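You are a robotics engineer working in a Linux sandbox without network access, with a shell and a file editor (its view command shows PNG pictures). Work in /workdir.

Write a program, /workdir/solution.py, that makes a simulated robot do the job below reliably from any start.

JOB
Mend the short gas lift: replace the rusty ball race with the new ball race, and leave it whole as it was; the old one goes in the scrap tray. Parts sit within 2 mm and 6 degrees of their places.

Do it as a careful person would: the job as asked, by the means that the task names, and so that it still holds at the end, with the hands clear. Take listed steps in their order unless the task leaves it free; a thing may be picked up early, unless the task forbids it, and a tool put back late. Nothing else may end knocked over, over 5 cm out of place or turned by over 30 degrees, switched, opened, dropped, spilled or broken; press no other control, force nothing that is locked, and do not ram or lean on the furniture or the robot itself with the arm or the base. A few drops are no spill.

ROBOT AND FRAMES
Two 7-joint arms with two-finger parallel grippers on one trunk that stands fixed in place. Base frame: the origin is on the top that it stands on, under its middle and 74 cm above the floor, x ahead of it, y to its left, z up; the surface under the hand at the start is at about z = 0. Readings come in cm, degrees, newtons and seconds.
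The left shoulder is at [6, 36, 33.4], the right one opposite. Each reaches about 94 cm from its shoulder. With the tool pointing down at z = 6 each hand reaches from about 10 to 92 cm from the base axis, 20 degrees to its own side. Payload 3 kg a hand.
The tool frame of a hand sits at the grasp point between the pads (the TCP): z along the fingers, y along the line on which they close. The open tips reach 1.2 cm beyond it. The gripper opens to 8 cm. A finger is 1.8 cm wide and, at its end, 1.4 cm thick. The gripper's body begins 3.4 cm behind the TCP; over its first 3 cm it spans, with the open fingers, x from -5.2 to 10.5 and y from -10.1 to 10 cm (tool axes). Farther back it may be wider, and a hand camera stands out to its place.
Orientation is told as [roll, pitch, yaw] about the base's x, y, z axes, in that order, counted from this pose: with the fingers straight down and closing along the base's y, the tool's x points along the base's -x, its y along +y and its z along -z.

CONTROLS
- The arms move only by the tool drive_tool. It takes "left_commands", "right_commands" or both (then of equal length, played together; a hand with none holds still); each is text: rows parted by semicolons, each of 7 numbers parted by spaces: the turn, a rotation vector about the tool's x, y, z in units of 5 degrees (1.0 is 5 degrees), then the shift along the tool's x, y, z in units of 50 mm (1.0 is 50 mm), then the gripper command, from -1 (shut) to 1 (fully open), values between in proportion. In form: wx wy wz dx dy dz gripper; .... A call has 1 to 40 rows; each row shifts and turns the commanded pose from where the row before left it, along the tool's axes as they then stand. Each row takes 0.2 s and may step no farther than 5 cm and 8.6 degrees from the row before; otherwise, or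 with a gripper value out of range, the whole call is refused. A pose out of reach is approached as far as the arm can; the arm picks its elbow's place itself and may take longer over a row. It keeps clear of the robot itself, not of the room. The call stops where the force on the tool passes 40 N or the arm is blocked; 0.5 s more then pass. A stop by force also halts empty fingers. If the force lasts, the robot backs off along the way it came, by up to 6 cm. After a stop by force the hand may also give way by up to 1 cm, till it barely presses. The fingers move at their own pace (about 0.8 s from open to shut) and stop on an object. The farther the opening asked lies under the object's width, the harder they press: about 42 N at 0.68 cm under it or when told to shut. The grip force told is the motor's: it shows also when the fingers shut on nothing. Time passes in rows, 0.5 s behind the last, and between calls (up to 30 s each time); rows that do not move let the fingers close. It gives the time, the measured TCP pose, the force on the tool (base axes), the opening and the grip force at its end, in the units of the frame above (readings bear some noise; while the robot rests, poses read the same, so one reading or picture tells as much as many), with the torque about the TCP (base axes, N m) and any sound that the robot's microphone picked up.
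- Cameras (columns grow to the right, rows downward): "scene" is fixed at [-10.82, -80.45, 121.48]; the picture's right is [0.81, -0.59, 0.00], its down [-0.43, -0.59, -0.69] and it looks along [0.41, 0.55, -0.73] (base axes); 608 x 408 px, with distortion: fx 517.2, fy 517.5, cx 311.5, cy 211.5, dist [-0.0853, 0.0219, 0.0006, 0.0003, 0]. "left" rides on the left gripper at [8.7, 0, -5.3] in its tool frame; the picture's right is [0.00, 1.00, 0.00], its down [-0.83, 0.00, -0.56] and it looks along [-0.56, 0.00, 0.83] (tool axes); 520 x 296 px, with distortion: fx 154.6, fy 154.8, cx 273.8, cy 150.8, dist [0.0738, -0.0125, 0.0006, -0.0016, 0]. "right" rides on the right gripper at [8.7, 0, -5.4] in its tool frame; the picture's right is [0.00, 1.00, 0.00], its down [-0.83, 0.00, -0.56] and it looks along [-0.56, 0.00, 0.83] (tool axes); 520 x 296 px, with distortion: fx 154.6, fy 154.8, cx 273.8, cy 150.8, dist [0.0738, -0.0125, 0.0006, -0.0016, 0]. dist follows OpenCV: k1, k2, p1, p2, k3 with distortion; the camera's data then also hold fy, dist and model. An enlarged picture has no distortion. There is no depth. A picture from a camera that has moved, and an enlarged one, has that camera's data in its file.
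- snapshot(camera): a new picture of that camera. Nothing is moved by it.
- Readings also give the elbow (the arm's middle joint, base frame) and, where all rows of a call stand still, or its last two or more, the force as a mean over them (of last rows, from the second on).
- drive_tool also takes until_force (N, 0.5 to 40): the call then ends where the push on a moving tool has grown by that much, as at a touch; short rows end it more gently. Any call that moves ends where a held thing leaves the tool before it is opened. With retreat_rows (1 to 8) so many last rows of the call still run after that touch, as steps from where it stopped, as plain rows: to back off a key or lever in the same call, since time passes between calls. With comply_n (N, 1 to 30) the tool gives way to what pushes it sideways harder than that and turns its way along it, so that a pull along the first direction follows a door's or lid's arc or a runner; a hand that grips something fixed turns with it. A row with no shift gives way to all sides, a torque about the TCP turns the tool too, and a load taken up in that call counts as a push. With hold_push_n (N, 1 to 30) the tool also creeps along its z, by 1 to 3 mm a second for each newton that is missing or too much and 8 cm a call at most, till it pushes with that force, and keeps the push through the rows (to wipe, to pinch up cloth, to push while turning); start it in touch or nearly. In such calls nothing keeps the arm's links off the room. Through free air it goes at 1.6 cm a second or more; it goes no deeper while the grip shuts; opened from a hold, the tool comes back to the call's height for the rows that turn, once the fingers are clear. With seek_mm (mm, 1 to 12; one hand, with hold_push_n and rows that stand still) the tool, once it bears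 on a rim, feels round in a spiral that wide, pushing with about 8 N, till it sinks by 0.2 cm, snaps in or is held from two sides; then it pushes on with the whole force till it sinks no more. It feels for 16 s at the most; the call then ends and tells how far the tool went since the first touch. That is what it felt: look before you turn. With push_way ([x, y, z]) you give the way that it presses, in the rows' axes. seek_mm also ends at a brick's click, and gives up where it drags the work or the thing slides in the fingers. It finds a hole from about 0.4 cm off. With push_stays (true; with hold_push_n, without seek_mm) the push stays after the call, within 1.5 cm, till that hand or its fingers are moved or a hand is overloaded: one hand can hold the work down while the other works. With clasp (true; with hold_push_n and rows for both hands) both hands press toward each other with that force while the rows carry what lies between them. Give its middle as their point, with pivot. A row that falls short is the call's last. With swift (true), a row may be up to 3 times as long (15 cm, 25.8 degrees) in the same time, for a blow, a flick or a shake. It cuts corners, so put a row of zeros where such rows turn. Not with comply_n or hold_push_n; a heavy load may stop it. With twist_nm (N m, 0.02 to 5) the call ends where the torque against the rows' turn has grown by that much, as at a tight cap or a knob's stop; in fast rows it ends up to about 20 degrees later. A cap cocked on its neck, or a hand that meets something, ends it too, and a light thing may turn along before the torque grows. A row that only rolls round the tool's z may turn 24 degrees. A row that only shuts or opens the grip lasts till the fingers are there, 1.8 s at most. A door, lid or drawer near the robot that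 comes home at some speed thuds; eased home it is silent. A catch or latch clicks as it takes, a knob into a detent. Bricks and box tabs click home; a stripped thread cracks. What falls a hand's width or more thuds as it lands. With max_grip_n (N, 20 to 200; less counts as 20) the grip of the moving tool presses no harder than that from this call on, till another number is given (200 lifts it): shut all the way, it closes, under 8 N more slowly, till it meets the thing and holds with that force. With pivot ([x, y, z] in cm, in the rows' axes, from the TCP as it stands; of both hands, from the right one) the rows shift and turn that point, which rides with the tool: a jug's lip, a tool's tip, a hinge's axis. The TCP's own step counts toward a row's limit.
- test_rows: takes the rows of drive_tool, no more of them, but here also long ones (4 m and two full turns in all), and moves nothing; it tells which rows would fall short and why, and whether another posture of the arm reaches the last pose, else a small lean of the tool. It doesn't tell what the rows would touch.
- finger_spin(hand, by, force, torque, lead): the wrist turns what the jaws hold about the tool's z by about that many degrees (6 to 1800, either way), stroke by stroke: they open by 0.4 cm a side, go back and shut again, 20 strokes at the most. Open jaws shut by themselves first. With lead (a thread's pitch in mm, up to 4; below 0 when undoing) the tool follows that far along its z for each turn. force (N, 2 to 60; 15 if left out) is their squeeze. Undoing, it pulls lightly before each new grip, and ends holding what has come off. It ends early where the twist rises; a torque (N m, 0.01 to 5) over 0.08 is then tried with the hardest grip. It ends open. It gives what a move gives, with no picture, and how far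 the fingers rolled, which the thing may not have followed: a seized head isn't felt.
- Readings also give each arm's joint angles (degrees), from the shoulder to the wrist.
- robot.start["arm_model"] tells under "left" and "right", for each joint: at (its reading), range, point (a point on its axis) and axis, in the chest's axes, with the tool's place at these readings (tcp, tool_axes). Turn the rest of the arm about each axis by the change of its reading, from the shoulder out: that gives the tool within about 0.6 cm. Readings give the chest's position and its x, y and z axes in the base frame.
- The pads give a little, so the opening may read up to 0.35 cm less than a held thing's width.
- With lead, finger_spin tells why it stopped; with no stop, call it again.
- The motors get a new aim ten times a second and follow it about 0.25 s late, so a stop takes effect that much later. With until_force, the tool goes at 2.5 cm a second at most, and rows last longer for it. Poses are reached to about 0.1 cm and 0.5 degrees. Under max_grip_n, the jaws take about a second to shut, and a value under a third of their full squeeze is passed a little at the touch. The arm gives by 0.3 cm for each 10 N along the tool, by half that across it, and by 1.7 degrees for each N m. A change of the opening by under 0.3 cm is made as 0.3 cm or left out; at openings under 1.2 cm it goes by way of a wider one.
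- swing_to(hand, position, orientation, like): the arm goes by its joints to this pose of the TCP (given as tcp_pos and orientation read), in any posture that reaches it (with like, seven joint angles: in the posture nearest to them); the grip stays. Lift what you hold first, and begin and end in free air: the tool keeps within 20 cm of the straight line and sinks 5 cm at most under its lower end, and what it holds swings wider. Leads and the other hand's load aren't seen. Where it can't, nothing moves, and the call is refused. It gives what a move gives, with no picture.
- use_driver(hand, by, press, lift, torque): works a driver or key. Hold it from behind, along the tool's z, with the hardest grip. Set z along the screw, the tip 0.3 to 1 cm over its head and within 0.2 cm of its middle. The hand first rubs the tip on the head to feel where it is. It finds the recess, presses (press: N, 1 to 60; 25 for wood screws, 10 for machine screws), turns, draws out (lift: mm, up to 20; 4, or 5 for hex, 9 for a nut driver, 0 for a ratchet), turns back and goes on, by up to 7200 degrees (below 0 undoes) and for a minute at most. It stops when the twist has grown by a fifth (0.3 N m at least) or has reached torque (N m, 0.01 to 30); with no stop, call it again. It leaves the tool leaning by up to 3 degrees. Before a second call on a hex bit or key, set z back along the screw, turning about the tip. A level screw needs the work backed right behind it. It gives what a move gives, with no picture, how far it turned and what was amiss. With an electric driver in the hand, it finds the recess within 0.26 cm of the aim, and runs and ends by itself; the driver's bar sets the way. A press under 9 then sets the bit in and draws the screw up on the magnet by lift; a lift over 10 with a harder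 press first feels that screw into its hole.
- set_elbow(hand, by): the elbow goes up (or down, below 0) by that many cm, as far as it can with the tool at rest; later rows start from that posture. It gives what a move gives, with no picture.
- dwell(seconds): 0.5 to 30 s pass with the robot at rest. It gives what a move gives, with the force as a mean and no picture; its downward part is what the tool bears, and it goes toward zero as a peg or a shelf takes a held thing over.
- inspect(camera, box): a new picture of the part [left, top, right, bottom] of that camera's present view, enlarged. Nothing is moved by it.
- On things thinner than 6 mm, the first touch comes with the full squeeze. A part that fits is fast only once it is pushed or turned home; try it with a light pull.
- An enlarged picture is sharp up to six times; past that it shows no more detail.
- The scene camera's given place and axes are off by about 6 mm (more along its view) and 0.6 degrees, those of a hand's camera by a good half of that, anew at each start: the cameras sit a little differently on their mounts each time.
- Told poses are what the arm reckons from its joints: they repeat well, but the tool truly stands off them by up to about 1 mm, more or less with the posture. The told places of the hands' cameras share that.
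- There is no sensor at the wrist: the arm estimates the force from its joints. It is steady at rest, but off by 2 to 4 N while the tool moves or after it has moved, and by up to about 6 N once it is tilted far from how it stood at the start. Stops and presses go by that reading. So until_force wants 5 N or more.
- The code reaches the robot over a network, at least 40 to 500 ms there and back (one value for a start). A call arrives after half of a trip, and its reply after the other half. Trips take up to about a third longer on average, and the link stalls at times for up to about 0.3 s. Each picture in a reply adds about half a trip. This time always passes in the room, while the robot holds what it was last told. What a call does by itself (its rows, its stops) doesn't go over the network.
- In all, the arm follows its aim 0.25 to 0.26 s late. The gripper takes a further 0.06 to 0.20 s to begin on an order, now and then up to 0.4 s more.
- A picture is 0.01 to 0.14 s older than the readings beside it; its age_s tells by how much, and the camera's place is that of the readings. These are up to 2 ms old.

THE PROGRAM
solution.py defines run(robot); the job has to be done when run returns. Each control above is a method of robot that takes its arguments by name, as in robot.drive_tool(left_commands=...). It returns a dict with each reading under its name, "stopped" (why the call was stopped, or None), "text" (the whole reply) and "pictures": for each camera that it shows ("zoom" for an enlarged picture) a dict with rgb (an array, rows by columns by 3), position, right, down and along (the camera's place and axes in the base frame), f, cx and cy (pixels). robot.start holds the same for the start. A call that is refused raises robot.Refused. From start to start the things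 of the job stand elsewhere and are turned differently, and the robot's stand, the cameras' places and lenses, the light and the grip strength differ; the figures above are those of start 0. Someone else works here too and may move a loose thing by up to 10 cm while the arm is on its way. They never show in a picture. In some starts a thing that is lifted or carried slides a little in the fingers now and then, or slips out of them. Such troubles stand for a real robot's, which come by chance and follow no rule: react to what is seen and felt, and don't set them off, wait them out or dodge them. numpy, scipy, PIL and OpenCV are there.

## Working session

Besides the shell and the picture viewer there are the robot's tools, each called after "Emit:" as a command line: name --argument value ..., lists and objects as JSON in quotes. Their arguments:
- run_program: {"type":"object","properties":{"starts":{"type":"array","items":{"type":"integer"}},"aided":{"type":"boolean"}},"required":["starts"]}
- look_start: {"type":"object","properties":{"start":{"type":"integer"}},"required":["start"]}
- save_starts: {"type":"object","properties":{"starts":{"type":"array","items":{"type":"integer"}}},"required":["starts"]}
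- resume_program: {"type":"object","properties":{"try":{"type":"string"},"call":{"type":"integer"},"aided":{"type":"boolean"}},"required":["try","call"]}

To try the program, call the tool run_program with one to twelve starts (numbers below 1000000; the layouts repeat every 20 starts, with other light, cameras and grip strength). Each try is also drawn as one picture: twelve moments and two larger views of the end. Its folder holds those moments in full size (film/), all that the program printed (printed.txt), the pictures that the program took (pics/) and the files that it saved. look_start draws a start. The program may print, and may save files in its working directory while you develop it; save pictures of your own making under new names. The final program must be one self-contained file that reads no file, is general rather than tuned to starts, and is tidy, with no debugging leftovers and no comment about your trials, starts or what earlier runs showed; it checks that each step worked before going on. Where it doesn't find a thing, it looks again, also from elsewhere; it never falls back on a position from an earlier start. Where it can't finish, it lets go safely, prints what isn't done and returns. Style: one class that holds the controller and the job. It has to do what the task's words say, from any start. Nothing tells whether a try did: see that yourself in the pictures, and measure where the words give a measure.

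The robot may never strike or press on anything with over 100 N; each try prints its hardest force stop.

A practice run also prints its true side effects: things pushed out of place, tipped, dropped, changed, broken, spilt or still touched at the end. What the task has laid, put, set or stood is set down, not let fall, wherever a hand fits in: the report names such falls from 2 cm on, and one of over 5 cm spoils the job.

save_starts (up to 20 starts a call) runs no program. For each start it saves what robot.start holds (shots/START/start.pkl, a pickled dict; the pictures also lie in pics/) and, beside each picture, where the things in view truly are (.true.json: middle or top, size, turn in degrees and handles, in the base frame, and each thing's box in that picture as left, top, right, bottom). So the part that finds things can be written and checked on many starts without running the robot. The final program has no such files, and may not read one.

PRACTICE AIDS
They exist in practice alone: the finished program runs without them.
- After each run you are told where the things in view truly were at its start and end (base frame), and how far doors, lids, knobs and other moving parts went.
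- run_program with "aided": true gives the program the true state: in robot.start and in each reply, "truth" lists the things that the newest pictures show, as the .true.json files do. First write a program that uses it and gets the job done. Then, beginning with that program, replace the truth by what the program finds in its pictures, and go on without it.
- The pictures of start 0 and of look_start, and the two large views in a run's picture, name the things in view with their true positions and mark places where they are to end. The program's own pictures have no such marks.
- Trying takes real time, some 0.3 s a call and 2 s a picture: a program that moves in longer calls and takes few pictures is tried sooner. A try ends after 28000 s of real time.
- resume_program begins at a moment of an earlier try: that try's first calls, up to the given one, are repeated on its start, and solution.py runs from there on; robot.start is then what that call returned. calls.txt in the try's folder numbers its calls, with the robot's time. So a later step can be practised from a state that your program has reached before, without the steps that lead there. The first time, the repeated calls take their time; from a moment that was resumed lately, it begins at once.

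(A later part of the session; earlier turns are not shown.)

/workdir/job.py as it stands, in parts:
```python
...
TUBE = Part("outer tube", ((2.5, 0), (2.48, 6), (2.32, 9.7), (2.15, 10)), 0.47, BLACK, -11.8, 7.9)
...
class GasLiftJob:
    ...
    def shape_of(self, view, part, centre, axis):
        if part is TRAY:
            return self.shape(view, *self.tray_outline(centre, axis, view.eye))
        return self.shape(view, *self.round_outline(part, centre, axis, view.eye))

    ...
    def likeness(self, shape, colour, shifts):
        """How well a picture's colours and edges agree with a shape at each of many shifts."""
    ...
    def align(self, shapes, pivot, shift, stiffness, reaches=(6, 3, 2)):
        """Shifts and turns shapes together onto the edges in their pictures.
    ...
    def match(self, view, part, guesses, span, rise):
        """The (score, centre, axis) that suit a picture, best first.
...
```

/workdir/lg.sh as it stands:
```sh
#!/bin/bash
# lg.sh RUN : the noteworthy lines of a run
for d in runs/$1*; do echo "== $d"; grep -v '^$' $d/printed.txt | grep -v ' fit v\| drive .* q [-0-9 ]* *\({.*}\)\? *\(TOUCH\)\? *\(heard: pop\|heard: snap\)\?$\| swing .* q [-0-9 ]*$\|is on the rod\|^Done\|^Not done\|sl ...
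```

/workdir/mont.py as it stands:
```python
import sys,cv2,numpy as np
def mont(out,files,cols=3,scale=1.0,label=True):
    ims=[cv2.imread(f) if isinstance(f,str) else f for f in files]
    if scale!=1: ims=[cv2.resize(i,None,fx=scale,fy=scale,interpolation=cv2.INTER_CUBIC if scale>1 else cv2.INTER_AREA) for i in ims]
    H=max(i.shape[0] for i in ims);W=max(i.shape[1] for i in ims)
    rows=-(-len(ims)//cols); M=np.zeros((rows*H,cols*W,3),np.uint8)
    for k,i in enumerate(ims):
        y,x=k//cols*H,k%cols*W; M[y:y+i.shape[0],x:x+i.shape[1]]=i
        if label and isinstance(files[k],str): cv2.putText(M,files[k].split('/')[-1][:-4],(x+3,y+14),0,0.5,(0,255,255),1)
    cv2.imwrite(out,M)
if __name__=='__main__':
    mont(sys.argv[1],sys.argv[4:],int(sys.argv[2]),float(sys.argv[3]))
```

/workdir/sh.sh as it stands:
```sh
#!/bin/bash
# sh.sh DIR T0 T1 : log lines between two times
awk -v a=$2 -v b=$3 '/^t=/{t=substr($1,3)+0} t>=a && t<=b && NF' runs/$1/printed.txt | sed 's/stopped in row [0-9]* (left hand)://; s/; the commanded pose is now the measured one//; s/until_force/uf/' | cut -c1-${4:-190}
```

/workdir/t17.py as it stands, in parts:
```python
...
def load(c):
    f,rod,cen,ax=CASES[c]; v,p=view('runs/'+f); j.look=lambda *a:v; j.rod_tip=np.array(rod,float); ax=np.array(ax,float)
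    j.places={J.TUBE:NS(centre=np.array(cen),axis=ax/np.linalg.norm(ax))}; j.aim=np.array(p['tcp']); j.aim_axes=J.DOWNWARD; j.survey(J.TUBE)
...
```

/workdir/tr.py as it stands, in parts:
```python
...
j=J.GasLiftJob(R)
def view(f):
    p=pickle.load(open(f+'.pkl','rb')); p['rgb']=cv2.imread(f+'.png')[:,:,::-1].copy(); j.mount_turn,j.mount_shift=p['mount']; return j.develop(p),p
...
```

```bash
cd /workdir && ./lg.sh 043 | cut -c1-170 | head -150
```

```text
== runs/043_start321
t=128.3 #86 drive [41.08, 17.02, 34.38] [-0.2, 0.1, -0.1] F [-1.2, 0.3, 1.5] w 5.99 q 47 -28 -17 144 -8 63 36   heard: thud
t=128.3 FORCED DROP outer tube [41.08, 17.02, 34.38]
t=137.9   scan v028 outer tube 0.5 [40.1 14.8  5.9] [0. 0. 1.] 3.8s
== runs/043_start322
t=132.4 #85 drive [33.92, -13.63, 34.32] [-0.1, 0.2, -0.1] F [0.9, 0.1, -0.3] w 6.0 q 59 3 2 113 0 64 60   heard: thud
t=132.4 FORCED DROP outer tube [33.92, -13.63, 34.32]
t=140.3   scan v028 outer tube 0.29 [33.9 -7.9  3.3] [0. 1. 0.] 2.1s
t=149.0   ROOM None at [33.5 -7.5  4.7]
t=212.4   scan v034 outer tube 0.41 [40.8 17.   3.3] [1. 0. 0.] 8.1s
t=223.1   ROOM None at [41.2 16.7  2.2]
t=377.3   ROOM ('1.21', 'x', array([-1.,  0.,  0.]), 'reach', array([0.  , 0.  , 0.38])) at [35.4  1.1  1. ]
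t=526.9   scan v076 nylon washer 0.66 [29.   4.8  1. ] [0. 0. 1.] 0.2s
== runs/043_start323
t=114.7 #87 drive [41.04, 17.0, 23.68] [0.1, 0.0, -0.1] F [-0.2, -0.5, 2.9] w 5.98 q 29 -18 0 153 0 44 28   heard: thud
t=114.7 FORCED DROP outer tube [41.04, 17.0, 23.68]
t=126.2   scan v028 outer tube 0.15 [32.7 26.   3.3] [0. 1. 0.] 5.1s
t=141.9   scan v032 outer tube 0.13 [37.2  2.7  3.3] [0. 1. 0.] 4.3s
t=150.0   scan v034 outer tube 0.32 [29.6 23.3  3.3] [1. 0. 0.] 3.4s
t=163.8   scan v037 outer tube 0.18 [68.6 -1.3  3.3] [0. 1. 0.] 7.1s
t=180.0   scan v040 outer tube 0.21 [47.7 -2.   3.3] [0. 1. 0.] 2.8s
t=199.9   scan v044 outer tube 0.16 [41.6 52.1  3.3] [1. 0. 0.] 4.2s
t=218.6   scan v048 outer tube 0.18 [31.9  0.   3.3] [0. 1. 0.] 1.4s
t=226.8   scan v050 outer tube 0.28 [69.1 48.7  3.3] [0. 1. 0.] 4.6s
t=238.9   scan v052 outer tube 0.16 [ 46.9 -18.6   3.3] [0.17 0.98 0.  ] 1.5s
t=246.8   scan v054 outer tube 0.1 [35.2 -4.9  3.3] [-0.98  0.17  0.  ] 0.9s
Stopping: the outer tube was not found.
== runs/043_start324
t=117.5 #86 drive [39.44, 8.67, 34.3] [-0.2, -0.1, 0.0] F [0.8, -0.4, -0.4] w 6.01 q 50 -21 -10 139 -4 62 43   heard: thud
t=117.5 FORCED DROP outer tube [39.44, 8.67, 34.3]
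t=127.5   scan v028 outer tube 0.35 [36.9  0.6  3.3] [0. 1. 0.] 9.3s
t=148.1   scan v032 outer tube 0.36 [57.7  8.3  3.3] [-0.98  0.17  0.  ] 5.3s
t=160.3   ROOM None at [59.1  8.4  1.9]
t=160.3   ROOM None at [59.1  8.4  1.9]
t=160.3 ROLL
t=194.8   scan v038 outer tube 0.53 [58.3  8.9  3.3] [1. 0. 0.] 5.6s
t=206.3   ROOM None at [58.8  8.4  1.9]
t=206.3   ROOM None at [58.8  8.4  1.9]
t=206.3 ROLL
t=232.9 #131 drive [58.28, 9.87, 6.33] [0.2, -20.2, -91.9] F [1.0, -0.6, 2.0] w 0.0 q 18 31 8 122 38 24 -102   the force on the tool passed its limit at 40 N (the reading
t=241.3   scan v044 outer tube 0.48 [58.5 10.7  3.3] [1. 0. 0.] 5.8s
t=252.9   ROOM None at [59.  10.1  1.9]
t=252.9   ROOM None at [59.  10.1  1.9]
t=252.9 ROLL
t=287.9   scan v050 outer tube 0.49 [58.4  7.8  3.3] [1. 0. 0.] 5.6s
t=299.1   ROOM None at [58.9  7.2  1.9]
t=299.1   ROOM None at [58.9  7.2  1.9]
t=299.1 ROLL
t=334.2   scan v056 outer tube 0.51 [58.5  8.   3.3] [1. 0. 0.] 4.4s
t=345.0   ROOM None at [58.9  7.4  1.8]
t=345.0   ROOM None at [58.9  7.4  1.8]
t=345.0 ROLL
t=379.7   scan v062 outer tube 0.49 [58.6  8.   3.3] [1. 0. 0.] 4.7s
t=390.7   ROOM None at [58.9  7.4  1.7]
t=390.7   ROOM None at [58.9  7.4  1.7]
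t=390.7 ROLL
t=424.9   scan v068 outer tube 0.51 [58.6  8.1  3.3] [1. 0. 0.] 3.9s
t=435.6   ROOM None at [58.9  7.5  1.8]
t=435.6   ROOM None at [58.9  7.5  1.8]
t=435.6 ROLL
t=471.1   scan v074 outer tube 0.51 [58.5  8.   3.3] [1. 0. 0.] 4.3s
t=481.9   ROOM None at [58.9  7.4  1.8]
t=481.9   ROOM None at [58.9  7.4  1.8]
t=481.9 ROLL
t=516.7   ROOM None at [59.4 12.2  0.9]
t=516.7   ROOM ('2.73', 'x', array([-1.  ,  0.08, -0.  ]), 'reach', array([0.01, 0.17, 0.47])) at [59.4 12.2  0.9]
t=566.4   scan v084 outer tube 0.5 [49.5 14.4  3.3] [1. 0. 0.] 4.4s
t=577.1   ROOM None at [49.8 14.1  2.1]
t=617.8   scan v090 outer tube 0.54 [42.8 24.5  3.3] [1. 0. 0.] 4.5s
t=628.4   ROOM None at [43.1 24.4  2.1]
== runs/043_start325
t=137.9 #86 drive [40.3, 18.75, 34.37] [-0.2, -0.1, -0.2] F [1.0, 1.3, -0.3] w 5.97 q 45 -31 -16 146 -9 64 34   heard: thud
t=137.9 FORCED DROP outer tube [40.3, 18.75, 34.37]
t=147.6   scan v028 outer tube 0.39 [39.  34.4  3.4] [0. 1. 0.] 6.5s
t=158.4   ROOM None at [39.8 35.   2.2]
== runs/043_start326
t=122.8 #86 drive [41.0, 17.04, 34.38] [0.0, -0.2, -0.1] F [0.2, -1.2, -0.3] w 6.0 q 47 -28 -17 144 -9 63 36   heard: thud
t=122.8 FORCED DROP outer tube [41.0, 17.04, 34.38]
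t=132.8   scan v028 outer tube 0.46 [37.6  9.3  3.3] [0.17 0.98 0.  ] 3.5s
t=142.3   ROOM None at [37.3  9.   3.9]
== runs/043_start327
t=280.3 FORCED DROP outer tube [41.03, 21.5, 11.12]
t=283.3 SWEEP
== runs/043_start330
t=110.0 #86 drive [38.43, 10.17, 34.4] [-0.3, 0.0, -0.2] F [0.4, 0.2, -1.6] w 6.01 q 50 -24 -11 142 -5 62 42   heard: thud
t=110.0 FORCED DROP outer tube [38.43, 10.17, 34.4]
t=118.8   scan v028 outer tube 0.25 [36.5  6.1  3.4] [0.34 0.94 0.  ] 1.6s
t=133.7   scan v032 outer tube 0.12 [41.1  6.2  3.4] [0.34 0.94 0.  ] 1.5s
t=138.7   scan v034 outer tube 0.13 [37.5  1.5  3.4] [-0.94  0.34  0.  ] 1.5s
t=148.2   scan v037 outer tube 0.17 [40.5  7.4  3.4] [-0.94  0.34  0.  ] 1.1s
t=154.3   scan v039 outer tube 0.27 [69.4 -8.1  3.4] [0. 1. 0.] 4.9s
t=171.3   scan v043 outer tube 0.11 [37.6  0.4  3.4] [-0.94  0.34  0.  ] 1.8s
t=180.8   scan v046 outer tube 0.15 [51.6 56.1  3.4] [1. 0. 0.] 2.6s
t=195.3   scan v049 outer tube 0.13 [ 45.8 -21.4   3.4] [0. 1. 0.] 1.9s
t=204.9   scan v051 outer tube 0.31 [69.  52.9  3.4] [0. 1. 0.] 4.5s
t=225.1   scan v055 outer tube 0.02 [40.1 -5.3  3.4] [-0.17  0.98  0.  ] 1.2s
Stopping: the outer tube was not found.
== runs/043_start334
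t=122.0 #86 drive [39.32, 21.35, 34.28] [-0.2, 0.3, -0.1] F [-0.2, -1.3, 0.9] w 5.97 q 34 -34 -10 149 -6 65 28   heard: thud
t=122.0 FORCED DROP outer tube [39.32, 21.35, 34.28]
t=130.3   scan v028 outer tube 0.49 [39.5 28.6  3.3] [-0.17  0.98  0.  ] 7.2s
t=139.6   ROOM None at [40.  29.   2.1]
t=170.9 #111 drive [39.47, 28.02, 25.79] [0.0, 42.8, 96.7] F [1.5, 2.6, 0.5] w 1.82 q 0 -30 -4 164 52 56 59   the held thing left the tool heard: thud
t=178.5   scan v034 outer tube 0.53 [39.9 24.1  5.8] [0. 0. 1.] 5.3s
t=324.6   ROOM None at [23.6 -8.   0.9]
t=324.6 FREE upper thrust washer
t=528.2   scan v087 end washer 0.65 [37.1 13.7  1. ] [0. 0. 1.] 0.1s
== runs/043_start335
t=132.7 #84 drive [32.02, -16.93, 34.39] [0.1, 0.2, 0.1] F [0.7, -0.1, 0.7] w 6.0 q 60 7 4 108 0 65 64   heard: thud
t=132.7 FORCED DROP outer tube [32.02, -16.93, 34.39]
t=228.7   ROOM ('1.00', 'x', array([-1.,  0.,  0.]), 'reach', array([0.  , 0.  , 0.38])) at [25.2  5.7  1.6]
```

```bash
cd /workdir && ./sh.sh 043_start323 114 160 170; ./sh.sh 043_start330 110 160 170; python mont.py v/m.png 3 0.75 runs/043_start323/v028.png runs/043_start323/v034.png runs/043_start323/v035.png runs/043_start330/v028.png runs/043_start330/v034.png runs/043_start330/v037.png
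```

```text
t=114.7 #87 drive [41.04, 17.0, 23.68] [0.1, 0.0, -0.1] F [-0.2, -0.5, 2.9] w 5.98 q 29 -18 0 153 0 44 28   heard: thud
t=114.7 FORCED DROP outer tube [41.04, 17.0, 23.68]
t=116.0 #88 drive [41.03, 16.99, 23.68] [0.1, 0.0, -0.1] F [-0.1, -0.4, 2.8] w 0.0 q 29 -18 0 153 0 44 28  
t=116.8 #89 drive [41.03, 16.99, 23.68] [0.1, 0.0, -0.1] F [-0.1, -0.4, 2.8] w 0.0 q 29 -18 0 153 0 44 28  
The outer tube has slipped out of the fingers.
t=118.0 #90 drive [41.0, 17.04, 25.76] [0.0, 0.0, -0.1] F [0.2, 0.0, -0.4] w 0.0 q 29 -20 0 152 0 48 28  
t=118.7 #91 drive [41.01, 17.01, 26.44] [0.1, 0.0, -0.1] F [0.2, -1.1, -0.2] w 0.0 q 28 -21 0 151 0 49 28  
t=121.6 #92 swing [32.11, -21.94, 26.4] [0.1, 0.0, -0.1] F [0.5, 0.4, 1.6] w 0.0 q 64 19 2 104 -1 58 66  
t=121.6   nofit v026 lower thrust washer score 0.30 met 0.45
t=121.6   fit v026 upper thrust washer [ 32.03 -21.91  19.98]  merit 1.12 met 0.73 ERR [ 0.03  0.09 -0.02] tilt 0
t=125.1 #94 swing [41.07, 16.92, 26.37] [0.1, 0.0, -0.1] F [-0.7, -0.3, 2.0] w 0.0 q 29 -20 0 151 0 49 29  
t=125.1   nofit v027 outer tube score 0.01 met -1.00
t=126.2 #96 swing [39.03, 16.92, 26.46] [0.1, -0.1, -0.1] F [1.5, -0.4, 0.9] w 0.0 q 29 -24 1 154 0 50 30  
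t=126.2   scan v028 outer tube 0.15 [32.7 26.   3.3] [0. 1. 0.] 5.1s
t=126.2   nofit v029 outer tube score 0.20 met 0.09
t=126.2   nofit v030 outer tube score 0.15 met 0.16
t=126.2   nofit v031 outer tube score 0.22 met 0.11
t=141.9 #101 swing [43.98, 15.96, 26.43] [0.1, 0.0, -0.1] F [-1.7, 0.1, -0.3] w 0.0 q 28 -15 0 146 0 49 28  
t=141.9   scan v032 outer tube 0.13 [37.2  2.7  3.3] [0. 1. 0.] 4.3s
t=141.9   nofit v033 outer tube score 0.16 met 0.24
t=150.0 #104 swing [28.05, 11.97, 26.41] [0.1, 0.0, -0.1] F [0.7, -1.4, 2.6] w 0.0 q 48 -36 -1 163 -1 53 48  
t=150.0   scan v034 outer tube 0.32 [29.6 23.3  3.3] [1. 0. 0.] 3.4s
t=150.0   fit v035 outer tube [29.8  23.43  2.84] [0.98  0.052 0.19 ] merit 1.08 met 0.16 ERR [ 0.   -0.17  0.34] tilt 90
t=150.0   nofit v036 outer tube score 0.19 met 0.11
t=110.0 #86 drive [38.43, 10.17, 34.4] [-0.3, 0.0, -0.2] F [0.4, 0.2, -1.6] w 6.01 q 50 -24 -11 142 -5 62 42   heard: thud
t=110.0 FORCED DROP outer tube [38.43, 10.17, 34.4]
t=111.3 #87 drive [38.43, 10.14, 34.39] [-0.2, 0.0, -0.2] F [0.3, 0.2, -1.6] w 0.0 q 50 -24 -10 142 -5 62 42  
t=112.1 #88 drive [38.43, 10.14, 34.4] [-0.2, 0.0, -0.2] F [0.3, 0.2, -1.6] w 0.0 q 50 -24 -11 142 -5 62 42  
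The outer tube has slipped out of the fingers.
t=114.6 #89 swing [32.06, -16.98, 26.45] [0.0, -0.2, 0.2] F [-0.5, 2.0, 0.5] w 0.0 q 59 11 5 114 -1 54 65  
t=114.6   nofit v026 lower thrust washer score 0.32 met 0.48
t=114.6   fit v026 upper thrust washer [ 32.03 -17.02  20.04]  merit 1.20 met 0.78 ERR [ 0.03 -0.02  0.04] tilt 0
t=117.5 #91 swing [38.46, 10.07, 26.51] [0.0, -0.2, 0.2] F [0.4, 0.3, -0.6] w 0.0 q 39 -18 -1 148 0 49 39  
t=117.5   nofit v027 outer tube score 0.18 met 0.15
t=118.8 #93 swing [36.44, 10.05, 26.49] [0.0, -0.2, 0.2] F [-0.2, 0.1, -1.0] w 0.0 q 40 -21 1 151 0 49 41  
t=118.8   scan v028 outer tube 0.25 [36.5  6.1  3.4] [0.34 0.94 0.  ] 1.6s
t=118.8   nofit v029 outer tube score 0.28 met 0.05
t=118.8   nofit v030 outer tube score 0.21 met 0.09
t=118.8   nofit v031 outer tube score 0.14 met -1.00
t=133.7 #98 swing [44.05, 15.94, 26.47] [-0.1, 0.1, 0.0] F [0.1, 1.2, -0.1] w 0.0 q 28 -15 0 146 0 49 28  
t=133.7   scan v032 outer tube 0.12 [41.1  6.2  3.4] [0.34 0.94 0.  ] 1.5s
t=133.7   nofit v033 outer tube score 0.14 met -1.00
t=138.7 #101 swing [28.01, 11.9, 26.47] [0.0, -0.2, 0.1] F [0.6, 0.6, -0.3] w 0.0 q 48 -36 -1 163 -1 52 48  
t=138.7   scan v034 outer tube 0.13 [37.5  1.5  3.4] [-0.94  0.34  0.  ] 1.5s
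t=138.7   nofit v035 outer tube score 0.13 met -1.00
t=138.7   nofit v036 outer tube score 0.11 met -1.00
t=148.2 #105 swing [43.96, -2.0, 26.47] [0.0, 0.0, 0.1] F [-0.5, 1.9, -0.7] w 0.0 q 46 3 -1 126 0 52 45  
t=148.2   scan v037 outer tube 0.17 [40.5  7.4  3.4] [-0.94  0.34  0.  ] 1.1s
t=148.2   nofit v038 outer tube score 0.14 met -1.00
t=154.3 #108 swing [57.97, 11.9, 26.49] [0.0, 0.0, 0.0] F [1.2, 0.8, -0.8] w 0.0 q 26 8 -1 118 0 53 25  
t=154.3   scan v039 outer tube 0.27 [69.4 -8.1  3.4] [0. 1. 0.] 4.9s
t=154.3   nofit v040 outer tube score 0.24 met 0.11
t=154.3   nofit v041 outer tube score 0.12 met -1.00
t=154.3   nofit v042 outer tube score 0.19 met 0.11
```

View /workdir/v/m.png

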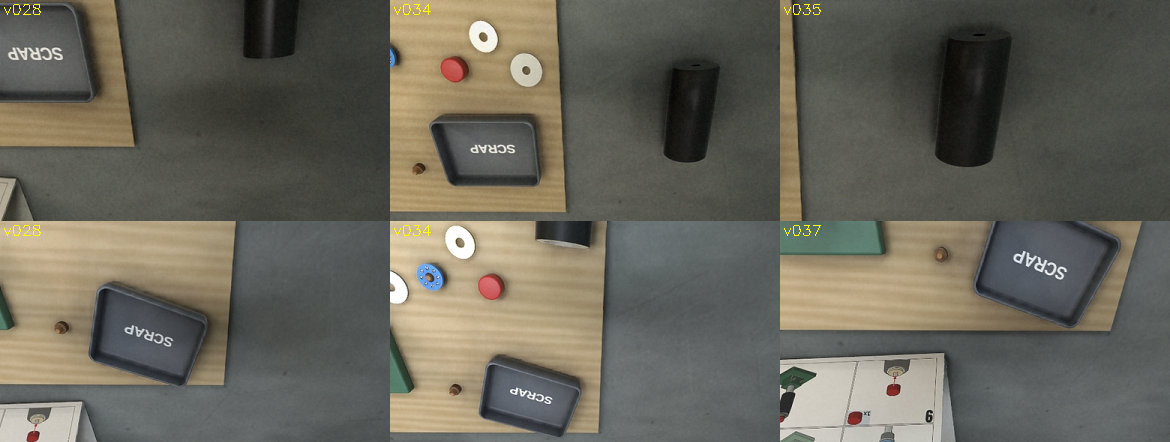

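```bash
cd /workdir && cat t21.py | head -50; cat off.py | head -50
```

```text
"""The leaning-ring fallback on stored pictures."""
import pickle,numpy as np,glob,job as J,sys,time
from tr import j,view
np.set_printoptions(suppress=True,precision=2,linewidth=200)
parts={p.name:p for p in J.WORN+J.MENDED+[J.TRAY]}
for d in sorted(glob.glob('runs/'+sys.argv[1])):
    try: f=open(d+'/fits.pkl','rb')
    except OSError: continue
    while True:
        try: n,name,guesses,span,rise,loose,c=pickle.load(f)
        except EOFError: break
        part=parts[name]
        if loose or part in J.BULKY or span not in (1.5,2): continue
        v,p=view(d+'/v%03d'%n); a=j.fit(v,part,guesses,span,rise)
        if a and a.merit>1.35: continue
        t0=time.time(); centre=guesses[0][0]
        b=j.fit(v,part,[(centre,J.UP)]+[(centre,0.8*J.UP+0.6*h) for h in j.headings(45)],span,rise,True)
        T=sorted([t for t in p['truth'] if t['name']==name.replace('upper ','').replace('lower ','')],key=lambda t:np.linalg.norm(t['centre']-centre))
        if a or b or (T and np.linalg.norm(T[0]['centre']-centre)<3):
            e=lambda q:q and ('%.2f'%q.merit,T and (q.centre-T[0]['centre']).round(2).tolist(),'tilt %.0f'%np.degrees(np.arccos(q.axis[2])))
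            print(d[5:],n,name[:10],'flat',e(a),'lean',e(b),'true',T and T[0]['tilt'],'%.1fs'%(time.time()-t0))
"""Offline harness: serves stored pictures to the job's perception."""
import glob,pickle,sys,time,numpy as np,cv2
import job as J
from lib import load
RUNS=sorted(glob.glob('runs/012_*')+glob.glob('runs/010_*'))
class Fake:
    Refused=RuntimeError
    def __init__(s,d): s.start=pickle.load(open('shots/%d/start.pkl'%(int(d.split('start')[1])%20),'rb')); s.queue=[]
    def state(s,p): return {'left_tcp_pos':p['tcp'],'left_orientation':p['ori'],'left_grip_width':p['w'],'stopped':None}
    def drive_tool(s,**k): return s.state(s.queue[0])
    def inspect(s,**k):
        p=s.queue.pop(0); return dict(s.state(p),pictures={'zoom':p})
def pic(d,tag):
    f=glob.glob(d+'/*_%s.png'%tag)
    if not f: return None
    p=load(f[0][:-4])
    for k in ('position','right','down','along'): p[k]=np.array(p[k])
    return p
def make(d):
    r=Fake(d); j=J.GasLiftJob(r); r.queue=[pic(d,t) for t in ('fo1','fo2','fs')]; met=j.calibrate(); return j,met
def truth(p,name,near=None):
    c=sorted([t for t in p['truth'] if t['name']==name],key=lambda t:np.linalg.norm(np.array(t['centre'])-(p['tcp'] if near is None else near)))
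    return c[0] if c else None
def draw(j,view,p,pts,scale=1.5):
    im=cv2.resize(p['rgb'][:,:,::-1].copy(),None,fx=scale,fy=scale,interpolation=cv2.INTER_CUBIC)
    for u in j.project(view,pts): cv2.circle(im,tuple(np.round((u+0.5)*scale-0.5).astype(int).tolist()),1,(0,255,0),-1)
    return im
if __name__=='__main__':
    M=pickle.load(open('mounts.pkl','rb')); out={}
    for d in RUNS:
        t=time.time(); j,met=make(d); p=pic(d,'fs'); v=j.develop(p); out[d]=(j.mount_turn,j.mount_shift)
        print(d,round(met,2),((v.eye-p['position'])@J.DOWNWARD).round(2),(M[d][:3]+[.26,0,-.19]).round(2),J.Rotation.from_matrix(j.mount_turn).as_rotvec(degrees=True).round(2),M[d][3:].round(2),'%.1fs'%(time.time()-t))
    pickle.dump(out,open('mounts2.pkl','wb'))
```

```bash
cd /workdir && cat tr.py; cat > t23.py <<'E'
import pickle,numpy as np,glob,job as J,sys,time,cv2
from tr import j,view
np.set_printoptions(suppress=True,precision=2,linewidth=200)
d='runs/043_start323'
f=open(d+'/fits.pkl','rb')
while True:
    n,name,guesses,span,rise,loose,c=pickle.load(f)
    if n==35: break
v,p=view(d+'/v035')
print([t for t in p['truth'] if t['name']=='outer tube'])
M=j.match(v,J.TUBE,guesses,span,rise)
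for s,c,a in M[:12]:
    out=[]
    for sg in (1,-1):
        sh=j.shape_of(v,J.TUBE,c,sg*a)
        for reaches in ((6,3,2),(10,6,3,2)):
            turn,shift,met=j.align([sh],c,np.zeros(3),np.r_[0,0,1/rise,[0.3]*3],reaches)
            sc=j.likeness(j.shape_of(v,J.TUBE,c+shift,turn@(sg*a)),J.TUBE.colour,np.zeros((1,3)))[0]
            out.append('%.2f+%.2f'%(sc,met))
    print('%.2f'%s,c,a,out)
print(v.grain)
E
python t23.py
```

```text
"""Fits the tray's dimensions to stored pictures."""
import glob,pickle,numpy as np,cv2,job as J,sys
from scipy.spatial.transform import Rotation
class R: start=pickle.load(open('shots/8/start.pkl','rb'))
j=J.GasLiftJob(R)
def view(f):
    p=pickle.load(open(f+'.pkl','rb')); p['rgb']=cv2.imread(f+'.png')[:,:,::-1].copy(); j.mount_turn,j.mount_shift=p['mount']; return j.develop(p),p
def draw(v,p,pts,scale=1.5):
    im=cv2.resize(p['rgb'][:,:,::-1].copy(),None,fx=scale,fy=scale,interpolation=cv2.INTER_CUBIC)
    for u in j.project(v,pts): cv2.circle(im,tuple(np.round((u+0.5)*scale-0.5).astype(int).tolist()),1,(0,255,0),-1)
    return im
if __name__=='__main__':
    ims=[]
    for f in ['029_start8/v034','029_start8/v036','029_start2/v033','029_start2/v035']:
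        v,p=view('runs/'+f); t=[t for t in p['truth'] if t['name']=='scrap tray'][0]; print({k:t[k] for k in t if k!='box'})
        c=np.array(t['centre'])+[.08,0,-.05]; a=np.radians(-8 if 'start8' in f else 90); ax=np.array([np.cos(a),np.sin(a),0]); ay=np.cross(J.UP,ax)
        E=[]
        for z in (0.9,3.4):
            for s in (1,-1):
                E+= [[np.r_[c[:2],z]+s*6*ax+k*3.5*ay for k in (1,-1)],[np.r_[c[:2],z]+s*4.5*ay+k*5*ax for k in (1,-1)]]
        ims.append(draw(v,p,j.straight_edges(E,0.4)[0]))
    cv2.imwrite('v/m1.png',np.vstack([np.hstack(ims[:2]),np.hstack(ims[2:])]))Traceback (most recent call last):
  File "/workdir/t23.py", line 2, in <module>
    from tr import j,view
  File "/workdir/tr.py", line 5, in <module>
    j=J.GasLiftJob(R)
  File "/workdir/job.py", line 89, in __init__
    self.troubles = (RuntimeError, ValueError, robot.Refused)
                                               ^^^^^^^^^^^^^
AttributeError: type object 'R' has no attribute 'Refused'
```

```bash
cd /workdir && sed -i "s/^class R: start=/class R: Refused=RuntimeError; start=/" tr.py && python t23.py
```

```text
[{'name': 'outer tube', 'centre': [29.8, 23.6, 2.5], 'size': [5.0, 5.0, 10.0], 'yaw': 95.0, 'tilt': 90, 'foot_top_z': [-1.1, 6.1]}]
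0.43 [29.74 23.28  2.95] [0.96 0.   0.28] ['0.40+0.68', '0.54+0.55', '0.43+0.50', '0.41+0.68']
0.39 [29.4  23.01  3.31] [-0.98 -0.17  0.  ] ['0.45+0.56', '0.47+0.57', '0.40+0.52', '0.43+0.54']
0.38 [29.58 23.28  2.95] [-0.96 -0.   -0.28] ['0.38+0.58', '0.34+0.62', '0.43+0.50', '0.41+0.59']
0.38 [28.76 22.38  4.69] [0.96 0.   0.28] ['0.42+0.56', '0.45+0.64', '0.41+0.64', '0.42+0.65']
0.38 [29.74 23.18  3.31] [0.98 0.17 0.  ] ['0.43+0.57', '0.42+0.60', '0.47+0.59', '0.48+0.81']
0.38 [29.09 22.54  4.69] [-0.95 -0.17  0.28] ['0.46+0.58', '0.47+0.57', '0.39+0.48', '0.39+0.45']
0.38 [30.58 23.95  1.41] [-0.98 -0.17  0.  ] ['0.51+0.72', '0.51+0.72', '0.40+0.52', '0.44+0.58']
0.36 [30.22 23.6   2.95] [-0.95 -0.17  0.28] ['0.49+0.71', '0.50+0.77', '0.33+0.45', '0.34+0.47']
0.35 [30.75 24.11  1.41] [0.98 0.17 0.  ] ['0.40+0.50', '0.42+0.61', '0.51+0.72', '0.52+0.72']
0.35 [28.6  22.38  4.69] [-0.96 -0.   -0.28] ['0.39+0.58', '0.41+0.62', '0.39+0.54', '0.44+0.64']
0.31 [29.4  23.34  3.31] [-1. -0.  0.] ['0.36+0.44', '0.42+0.76', '0.35+0.49', '0.37+0.41']
0.31 [28.56 22.24  5.21] [0.98 0.17 0.  ] ['0.34+0.45', '0.39+0.50', '0.38+0.47', '0.40+0.56']
0.06449344009160995
```

```bash
cd /workdir && cat > t24.py <<'E'
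"""Variants of the loose tube fit on stored pictures."""
import pickle,numpy as np,glob,job as J,sys,time,cv2,os
from types import SimpleNamespace
from tr import j,view
np.set_printoptions(suppress=True,precision=2,linewidth=200)
def fit(view,part,guesses,span,rise,matches,top,passes):
    self=j; best, stiffness = None, np.r_[0, 0, 1 / rise, [0.3] * 3]
    starts = [(centre, axis) for score, centre, axis in matches[:top] if score > 0.15]
    starts += [(centre, -axis) for centre, axis in starts if abs(axis[2]) < 0.7]
    for centre, axis in starts + guesses[:1] if starts else ():
        met=None
        for reaches in passes:
            shape = self.shape_of(view, part, centre, axis)
            if len(shape.points) < 20: break
            turn, shift, met = self.align([shape], centre, np.zeros(3), stiffness,reaches)
            centre, axis = centre + shift, turn @ axis
        if met is None: continue
        shape = self.shape_of(view, part, centre, axis)
        score = self.likeness(shape, part.colour, np.zeros((1, 3)))[0]
        in_range = min(abs(centre[2] - guess[2]) for guess, _ in guesses) < rise + 0.1
        if in_range and score > 0.2 and score + met > (best.merit if best else 0.85):
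            best = SimpleNamespace(centre=centre, axis=axis, merit=score + met)
    return best
V=[(3,[(6,3,2)]),(3,[(6,3,2),(6,3,2)]),(6,[(6,3,2)]),(6,[(10,6,3),(6,3,2)])]
rows=[]
for d in sorted(glob.glob('runs/03[3-9]*')+glob.glob('runs/04*')):
    try: f=open(d+'/fits.pkl','rb')
    except OSError: continue
    while True:
        try: n,name,guesses,span,rise,loose,c=pickle.load(f)
        except EOFError: break
        if name!='outer tube' or not loose or span!=2 or not os.path.exists(d+'/v%03d.png'%n): continue
        rows.append((d,n,guesses,span,rise))
print(len(rows)); k=int(sys.argv[1])
for d,n,guesses,span,rise in rows[k::2]:
    v,p=view(d+'/v%03d'%n)
    T=[t for t in p['truth'] or [] if t['name']=='outer tube']
    near=bool(T) and np.linalg.norm((T[0]['centre']-guesses[0][0])[:2])<4
    M=j.match(v,J.TUBE,guesses,span,rise); out=[]
    for top,passes in V:
        t0=time.time(); b=fit(v,J.TUBE,guesses,span,rise,M,top,passes)
        out.append('%4.2f e%4.1f %+d %.1fs'%(b.merit,np.linalg.norm(b.centre-T[0]['centre']) if T else 99,np.sign(b.axis@[1,.3,2]),time.time()-t0) if b else '-'.ljust(18))
    print(d[5:].ljust(14),'%3d'%n,'TUBE' if near else 'none',' | '.join(out),flush=True)
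E
(timeout 550 python t24.py 0 > v/a0.txt 2>&1 & timeout 550 python t24.py 1 > v/a1.txt 2>&1; wait); head -1 v/a0.txt; cat v/a0.txt v/a1.txt | grep -c TUBE;  cat v/a0.txt v/a1.txt | grep TUBE | sort | cut -c1-120 | head -120; echo; cat v/a0.txt v/a1.txt | grep none | grep -E '[01]\.[0-9][0-9] e' | sort | cut -c1-120 | head -30
```

```text
169
69
033_start100    58 TUBE 1.61 e 0.2 +1 0.1s | 1.62 e 0.2 +1 0.1s | 1.61 e 0.2 +1 0.1s | 1.62 e 0.2 +1 0.2s
034_start201    58 TUBE 1.65 e 0.3 +1 0.1s | 1.64 e 0.3 +1 0.1s | 1.65 e 0.3 +1 0.2s | 1.64 e 0.3 +1 0.4s
034_start205    29 TUBE 1.57 e 0.1 -1 0.2s | 1.58 e 0.1 -1 0.4s | 1.58 e 0.1 -1 0.4s | 1.58 e 0.1 -1 0.6s
034_start208    29 TUBE 1.59 e 0.5 +1 0.2s | 1.59 e 0.5 +1 0.4s | 1.59 e 0.5 +1 0.4s | 1.59 e 0.5 +1 0.8s
035_start222    29 TUBE 1.01 e 1.3 +1 0.2s | 1.01 e 1.4 +1 0.3s | 1.11 e 3.2 -1 0.3s | 1.11 e 3.2 -1 0.5s
035_start222    33 TUBE 1.07 e 5.0 +1 0.2s | 1.02 e 5.2 +1 0.3s | 1.07 e 5.0 +1 0.3s | 1.12 e 3.0 -1 0.6s
035_start222    43 TUBE 1.19 e 0.2 -1 0.4s | 1.25 e 0.2 -1 0.4s | 1.20 e 0.6 -1 0.4s | 1.24 e 0.4 -1 0.7s
035_start222    48 TUBE 1.18 e 0.3 -1 0.2s | 1.25 e 0.3 -1 0.5s | 1.18 e 0.3 -1 0.4s | 1.24 e 0.3 -1 0.6s
035_start225    29 TUBE 1.44 e 1.0 -1 0.2s | 1.57 e 0.1 -1 0.4s | 1.44 e 1.0 -1 0.4s | 1.57 e 0.1 -1 0.6s
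035_start227    29 TUBE 1.56 e 0.5 +1 0.2s | 1.57 e 0.5 +1 0.4s | 1.56 e 0.5 +1 0.5s | 1.58 e 0.5 +1 0.6s
035_start228    49 TUBE 1.50 e 0.8 -1 0.2s | 1.47 e 0.8 -1 0.4s | 1.50 e 0.8 -1 0.4s | 1.50 e 0.4 -1 0.7s
035_start230    35 TUBE 1.27 e 0.4 +1 0.2s | 1.35 e 0.2 +1 0.4s | 1.28 e 0.4 -1 0.4s | 1.59 e 0.2 -1 0.9s
035_start230    41 TUBE 1.29 e 1.3 -1 0.1s | 1.30 e 1.3 -1 0.2s | 1.29 e 1.3 -1 0.3s | 1.30 e 1.3 -1 0.5s
035_start230    53 TUBE 1.55 e 0.4 +1 0.2s | 1.55 e 0.4 +1 0.4s | 1.55 e 0.4 +1 0.4s | 1.55 e 0.4 +1 0.7s
035_start230    61 TUBE 1.57 e 0.3 +1 0.2s | 1.58 e 0.3 +1 0.4s | 1.57 e 0.3 +1 0.4s | 1.58 e 0.3 +1 0.7s
035_start234    31 TUBE 1.41 e 0.1 -1 0.2s | 1.41 e 0.1 -1 0.4s | 1.41 e 0.1 -1 0.4s | 1.41 e 0.1 -1 0.8s
035_start239    33 TUBE 1.16 e 0.3 +1 0.1s | 1.14 e 0.3 +1 0.1s | 1.16 e 0.3 +1 0.2s | 1.14 e 0.3 +1 0.3s
036_start240    28 TUBE 1.32 e 0.4 -1 0.2s | 1.31 e 0.3 -1 0.4s | 1.32 e 0.4 -1 0.5s | 1.28 e 0.3 -1 0.7s
036_start240    34 TUBE 1.52 e 0.4 +1 0.2s | 1.52 e 0.4 +1 0.3s | 1.52 e 0.4 +1 0.5s | 1.52 e 0.4 +1 0.7s
036_start240    40 TUBE 1.52 e 0.6 +1 0.2s | 1.53 e 0.7 +1 0.4s | 1.52 e 0.6 +1 0.4s | 1.53 e 0.7 +1 0.7s
036_start240    46 TUBE 1.38 e 1.3 +1 0.2s | 1.40 e 1.3 +1 0.3s | 1.38 e 1.3 +1 0.4s | 1.38 e 1.4 +1 0.7s
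036_start241    28 TUBE 1.59 e 0.5 +1 0.2s | 1.59 e 0.5 +1 0.3s | 1.59 e 0.5 +1 0.3s | 1.59 e 0.5 +1 0.7s
036_start241    42 TUBE 1.53 e 0.4 +1 0.2s | 1.53 e 0.4 +1 0.4s | 1.53 e 0.4 +1 0.4s | 1.53 e 0.4 +1 0.7s
036_start241    48 TUBE 1.57 e 0.4 +1 0.2s | 1.56 e 0.4 +1 0.3s | 1.57 e 0.4 +1 0.4s | 1.56 e 0.4 +1 0.7s
036_start241    56 TUBE 1.59 e 0.3 +1 0.2s | 1.59 e 0.3 +1 0.5s | 1.59 e 0.3 +1 0.4s | 1.59 e 0.3 +1 0.7s
036_start242    28 TUBE 1.24 e 1.0 +1 0.2s | 1.33 e 0.4 +1 0.5s | 1.24 e 1.0 +1 0.5s | 1.34 e 0.3 +1 0.7s
036_start242    34 TUBE 1.47 e 0.4 +1 0.2s | 1.47 e 0.5 +1 0.4s | 1.47 e 0.4 +1 0.5s | 1.47 e 0.5 +1 0.9s
036_start243    28 TUBE 1.45 e 0.2 -1 0.2s | 1.42 e 0.2 -1 0.4s | 1.45 e 0.2 -1 0.6s | 1.42 e 0.2 -1 0.8s
036_start243    34 TUBE 1.57 e 0.4 +1 0.2s | 1.57 e 0.4 +1 0.4s | 1.57 e 0.4 +1 0.4s | 1.57 e 0.4 +1 0.8s
036_start245    28 TUBE 1.50 e 0.9 +1 0.2s | 1.47 e 0.8 +1 0.5s | 1.51 e 0.7 +1 0.4s | 1.47 e 0.7 +1 0.8s
036_start245    34 TUBE 1.58 e 0.5 +1 0.2s | 1.58 e 0.5 +1 0.4s | 1.58 e 0.5 +1 0.4s | 1.58 e 0.5 +1 0.8s
036_start245    40 TUBE 1.35 e 0.3 -1 0.2s | 1.37 e 0.3 -1 0.4s | 1.35 e 0.3 -1 0.4s | 1.50 e 0.5 -1 0.7s
036_start247    28 TUBE 1.20 e 2.9 +1 0.2s | 1.21 e 2.1 -1 0.3s | 1.20 e 2.9 +1 0.3s | 1.41 e 1.2 -1 0.6s
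036_start247    34 TUBE 1.38 e 0.2 -1 0.3s | 1.37 e 0.2 -1 0.3s | 1.38 e 0.2 -1 0.4s | 1.54 e 0.3 -1 0.7s
039_start250    65 TUBE 1.58 e 0.6 +1 0.2s | 1.58 e 0.6 +1 0.3s | 1.58 e 0.6 +1 0.4s | 1.58 e 0.6 +1 0.8s
039_start250    71 TUBE 1.51 e 0.4 +1 0.2s | 1.51 e 0.4 +1 0.4s | 1.51 e 0.4 +1 0.4s | 1.51 e 0.4 +1 0.7s
039_start254    73 TUBE 1.56 e 0.5 +1 0.2s | 1.55 e 0.7 +1 0.3s | 1.56 e 0.5 +1 0.4s | 1.56 e 0.5 +1 0.7s
039_start254    79 TUBE 1.40 e 0.6 +1 0.2s | 1.50 e 0.6 +1 0.4s | 1.40 e 0.6 +1 0.4s | 1.51 e 0.6 +1 0.8s
039_start254    89 TUBE 1.55 e 0.2 +1 0.2s | 1.54 e 0.2 +1 0.4s | 1.55 e 0.2 +1 0.4s | 1.57 e 0.2 +1 0.7s
039_start256    31 TUBE 1.60 e 0.2 -1 0.2s | 1.59 e 0.3 -1 0.3s | 1.60 e 0.2 -1 0.4s | 1.60 e 0.3 -1 0.7s
039_start256    37 TUBE 1.55 e 0.4 +1 0.2s | 1.54 e 0.4 +1 0.3s | 1.55 e 0.4 +1 0.4s | 1.54 e 0.4 +1 0.8s
041_start267    29 TUBE 1.58 e 0.1 -1 0.2s | 1.59 e 0.2 -1 0.4s | 1.58 e 0.2 -1 0.4s | 1.59 e 0.2 -1 0.7s
041_start267    35 TUBE 1.59 e 0.8 +1 0.2s | 1.57 e 0.8 +1 0.4s | 1.59 e 0.8 +1 0.4s | 1.54 e 0.9 +1 0.8s
041_start267    45 TUBE 1.61 e 0.2 +1 0.2s | 1.60 e 0.2 +1 0.4s | 1.61 e 0.2 +1 0.4s | 1.59 e 0.4 +1 0.7s
041_start267    51 TUBE 1.54 e 0.3 +1 0.2s | 1.54 e 0.3 +1 0.5s | 1.54 e 0.3 +1 0.4s | 1.55 e 0.3 +1 0.7s
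041_start267    63 TUBE 1.54 e 0.6 +1 0.2s | 1.55 e 0.6 +1 0.4s | 1.54 e 0.6 +1 0.4s | 1.55 e 0.6 +1 0.8s
041_start267    69 TUBE 1.54 e 0.2 +1 0.3s | 1.55 e 0.2 +1 0.4s | 1.54 e 0.2 +1 0.4s | 1.56 e 0.2 +1 0.7s
042_start285    58 TUBE 1.50 e 0.4 +1 0.1s | 1.49 e 0.4 +1 0.2s | 1.50 e 0.4 +1 0.2s | 1.49 e 0.4 +1 0.3s
042_start290    58 TUBE 1.64 e 0.9 +1 0.3s | 1.63 e 0.9 +1 0.6s | 1.64 e 0.9 +1 0.5s | 1.63 e 0.9 +1 0.8s
042_start290    64 TUBE 1.58 e 0.5 +1 0.2s | 1.58 e 0.5 +1 0.4s | 1.58 e 0.5 +1 0.4s | 1.58 e 0.5 +1 0.7s
043_start321    29 TUBE 1.37 e 0.2 +1 0.1s | 1.37 e 0.1 +1 0.2s | 1.37 e 0.2 +1 0.2s | 1.37 e 0.1 +1 0.4s
043_start322    29 TUBE 1.44 e 0.2 +1 0.2s | 1.46 e 0.1 +1 0.3s | 1.44 e 0.2 +1 0.3s | 1.46 e 0.1 +1 0.7s
043_start322    35 TUBE 1.49 e 0.3 +1 0.2s | 1.47 e 0.3 +1 0.3s | 1.49 e 0.3 +1 0.4s | 1.46 e 0.3 +1 0.8s
043_start323    29 TUBE -                  | -                  | -                  | -                 
043_start323    35 TUBE 1.08 e 0.4 +1 0.2s | 1.10 e 0.2 -1 0.4s | 1.08 e 0.4 +1 0.4s | 1.28 e 0.2 -1 0.7s
043_start324    33 TUBE 1.45 e 0.9 +1 0.2s | 1.46 e 0.9 +1 0.3s | 1.45 e 0.9 +1 0.3s | 1.47 e 0.9 +1 0.6s
043_start324    39 TUBE 1.40 e 0.7 +1 0.2s | 1.41 e 0.7 +1 0.3s | 1.54 e 0.7 +1 0.3s | 1.58 e 0.7 +1 0.8s
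043_start324    45 TUBE 1.49 e 0.6 +1 0.2s | 1.52 e 0.7 +1 0.4s | 1.51 e 0.6 +1 0.5s | 1.52 e 0.6 +1 0.8s
043_start324    51 TUBE 1.51 e 0.7 +1 0.2s | 1.51 e 0.7 +1 0.3s | 1.51 e 0.7 +1 0.4s | 1.51 e 0.7 +1 0.7s
043_start324    57 TUBE 1.39 e 0.8 +1 0.2s | 1.39 e 0.7 +1 0.4s | 1.39 e 0.8 +1 0.4s | 1.44 e 0.7 +1 0.8s
043_start324    63 TUBE 1.38 e 0.8 +1 0.2s | 1.38 e 0.8 +1 0.4s | 1.38 e 0.8 +1 0.4s | 1.57 e 0.6 +1 0.7s
043_start324    69 TUBE 1.53 e 0.7 +1 0.2s | 1.52 e 0.7 +1 0.3s | 1.53 e 0.7 +1 0.4s | 1.54 e 0.7 +1 0.7s
043_start324    75 TUBE 1.47 e 0.7 +1 0.3s | 1.51 e 0.7 +1 0.4s | 1.47 e 0.7 +1 0.4s | 1.50 e 0.7 +1 0.9s
043_start324    85 TUBE 1.56 e 0.5 +1 0.2s | 1.56 e 0.5 +1 0.4s | 1.56 e 0.5 +1 0.4s | 1.56 e 0.5 +1 0.8s
043_start324    91 TUBE 1.59 e 0.5 +1 0.2s | 1.58 e 0.5 +1 0.4s | 1.59 e 0.5 +1 0.4s | 1.58 e 0.5 +1 0.7s
043_start325    29 TUBE 1.49 e 0.4 +1 0.2s | 1.45 e 0.4 +1 0.4s | 1.49 e 0.4 +1 0.4s | 1.52 e 0.4 +1 0.8s
043_start326    29 TUBE 1.36 e 0.5 +1 0.2s | 1.39 e 0.3 +1 0.5s | 1.36 e 0.5 +1 0.4s | 1.42 e 0.3 +1 0.7s
043_start334    29 TUBE 1.60 e 0.5 +1 0.2s | 1.61 e 0.5 +1 0.4s | 1.60 e 0.5 +1 0.4s | 1.61 e 0.5 +1 0.6s
043_start334    35 TUBE 1.52 e 0.4 +1 0.1s | 1.52 e 0.4 +1 0.3s | 1.52 e 0.4 +1 0.3s | 1.52 e 0.4 +1 0.5s

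034_start208    44 none 0.91 e54.8 -1 0.2s | 0.93 e54.8 -1 0.3s | 0.91 e54.8 -1 0.4s | 0.95 e55.1 -1 0.7s
034_start208    56 none 1.00 e72.6 -1 0.2s | 1.00 e72.5 -1 0.3s | 1.00 e72.6 -1 0.3s | 1.00 e72.6 -1 0.5s
034_start208    61 none 0.85 e73.0 -1 0.2s | -                  | 0.85 e73.0 -1 0.3s | -                 
034_start208    65 none 0.88 e73.4 -1 0.2s | 0.89 e73.2 -1 0.3s | 0.88 e73.4 -1 0.3s | 0.88 e71.4 -1 0.7s
034_start208    71 none 1.00 e74.5 -1 0.2s | 0.99 e73.3 -1 0.3s | 1.00 e74.5 -1 0.3s | 0.99 e74.4 -1 0.5s
034_start208    75 none 0.89 e74.6 -1 0.2s | 0.87 e71.8 -1 0.3s | 0.89 e74.6 -1 0.3s | 0.88 e73.4 -1 0.5s
034_start214    29 none 0.93 e11.5 +1 0.2s | 0.93 e11.4 +1 0.4s | 0.93 e11.5 +1 0.3s | 0.94 e11.6 +1 0.8s
034_start214    43 none 0.96 e11.6 +1 0.2s | 0.96 e11.5 +1 0.3s | 0.96 e11.6 +1 0.3s | 0.98 e11.6 +1 0.7s
035_start222    30 none 0.86 e12.5 +1 0.2s | 0.88 e12.5 +1 0.4s | 0.86 e12.5 +1 0.4s | -                 
035_start222    36 none 0.91 e19.5 -1 0.2s | 0.93 e19.5 -1 0.3s | 0.91 e19.5 -1 0.3s | 0.93 e19.5 -1 0.6s
035_start222    37 none 0.98 e11.4 +1 0.2s | 0.98 e12.1 -1 0.5s | 0.99 e11.3 -1 0.4s | 1.03 e11.3 -1 0.7s
035_start228    37 none 0.91 e41.7 +1 0.2s | 0.93 e41.8 +1 0.4s | 0.94 e41.2 -1 0.4s | 0.92 e41.7 +1 0.7s
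035_start230    47 none 1.28 e99.0 -1 0.2s | 1.28 e99.0 -1 0.2s | 1.28 e99.0 -1 0.2s | 1.28 e99.0 -1 0.4s
035_start234    29 none 0.93 e 4.0 +1 0.2s | 0.95 e 4.0 +1 0.5s | 0.93 e 4.0 +1 0.4s | 0.96 e 4.1 +1 0.8s
039_start254    62 none 0.90 e32.9 +1 0.2s | 0.90 e32.8 +1 0.3s | 0.90 e32.9 +1 0.5s | 0.91 e32.7 +1 0.7s
039_start254    63 none 0.89 e24.8 +1 0.2s | 0.92 e24.7 +1 0.4s | 0.89 e24.8 +1 0.4s | 0.91 e24.6 +1 0.6s
039_start254    70 none 0.87 e39.6 +1 0.2s | 0.87 e39.5 +1 0.3s | 0.87 e39.6 +1 0.4s | 0.87 e39.8 +1 0.7s
043_start323    42 none -                  | -                  | -                  | 0.86 e25.3 -1 0.7s
043_start324    29 none -                  | -                  | -                  | 0.87 e23.2 +1 0.7s
043_start324    31 none 0.93 e26.5 -1 0.1s | 0.94 e26.5 -1 0.2s | 0.93 e26.5 -1 0.2s | 0.95 e26.5 -1 0.3s
```

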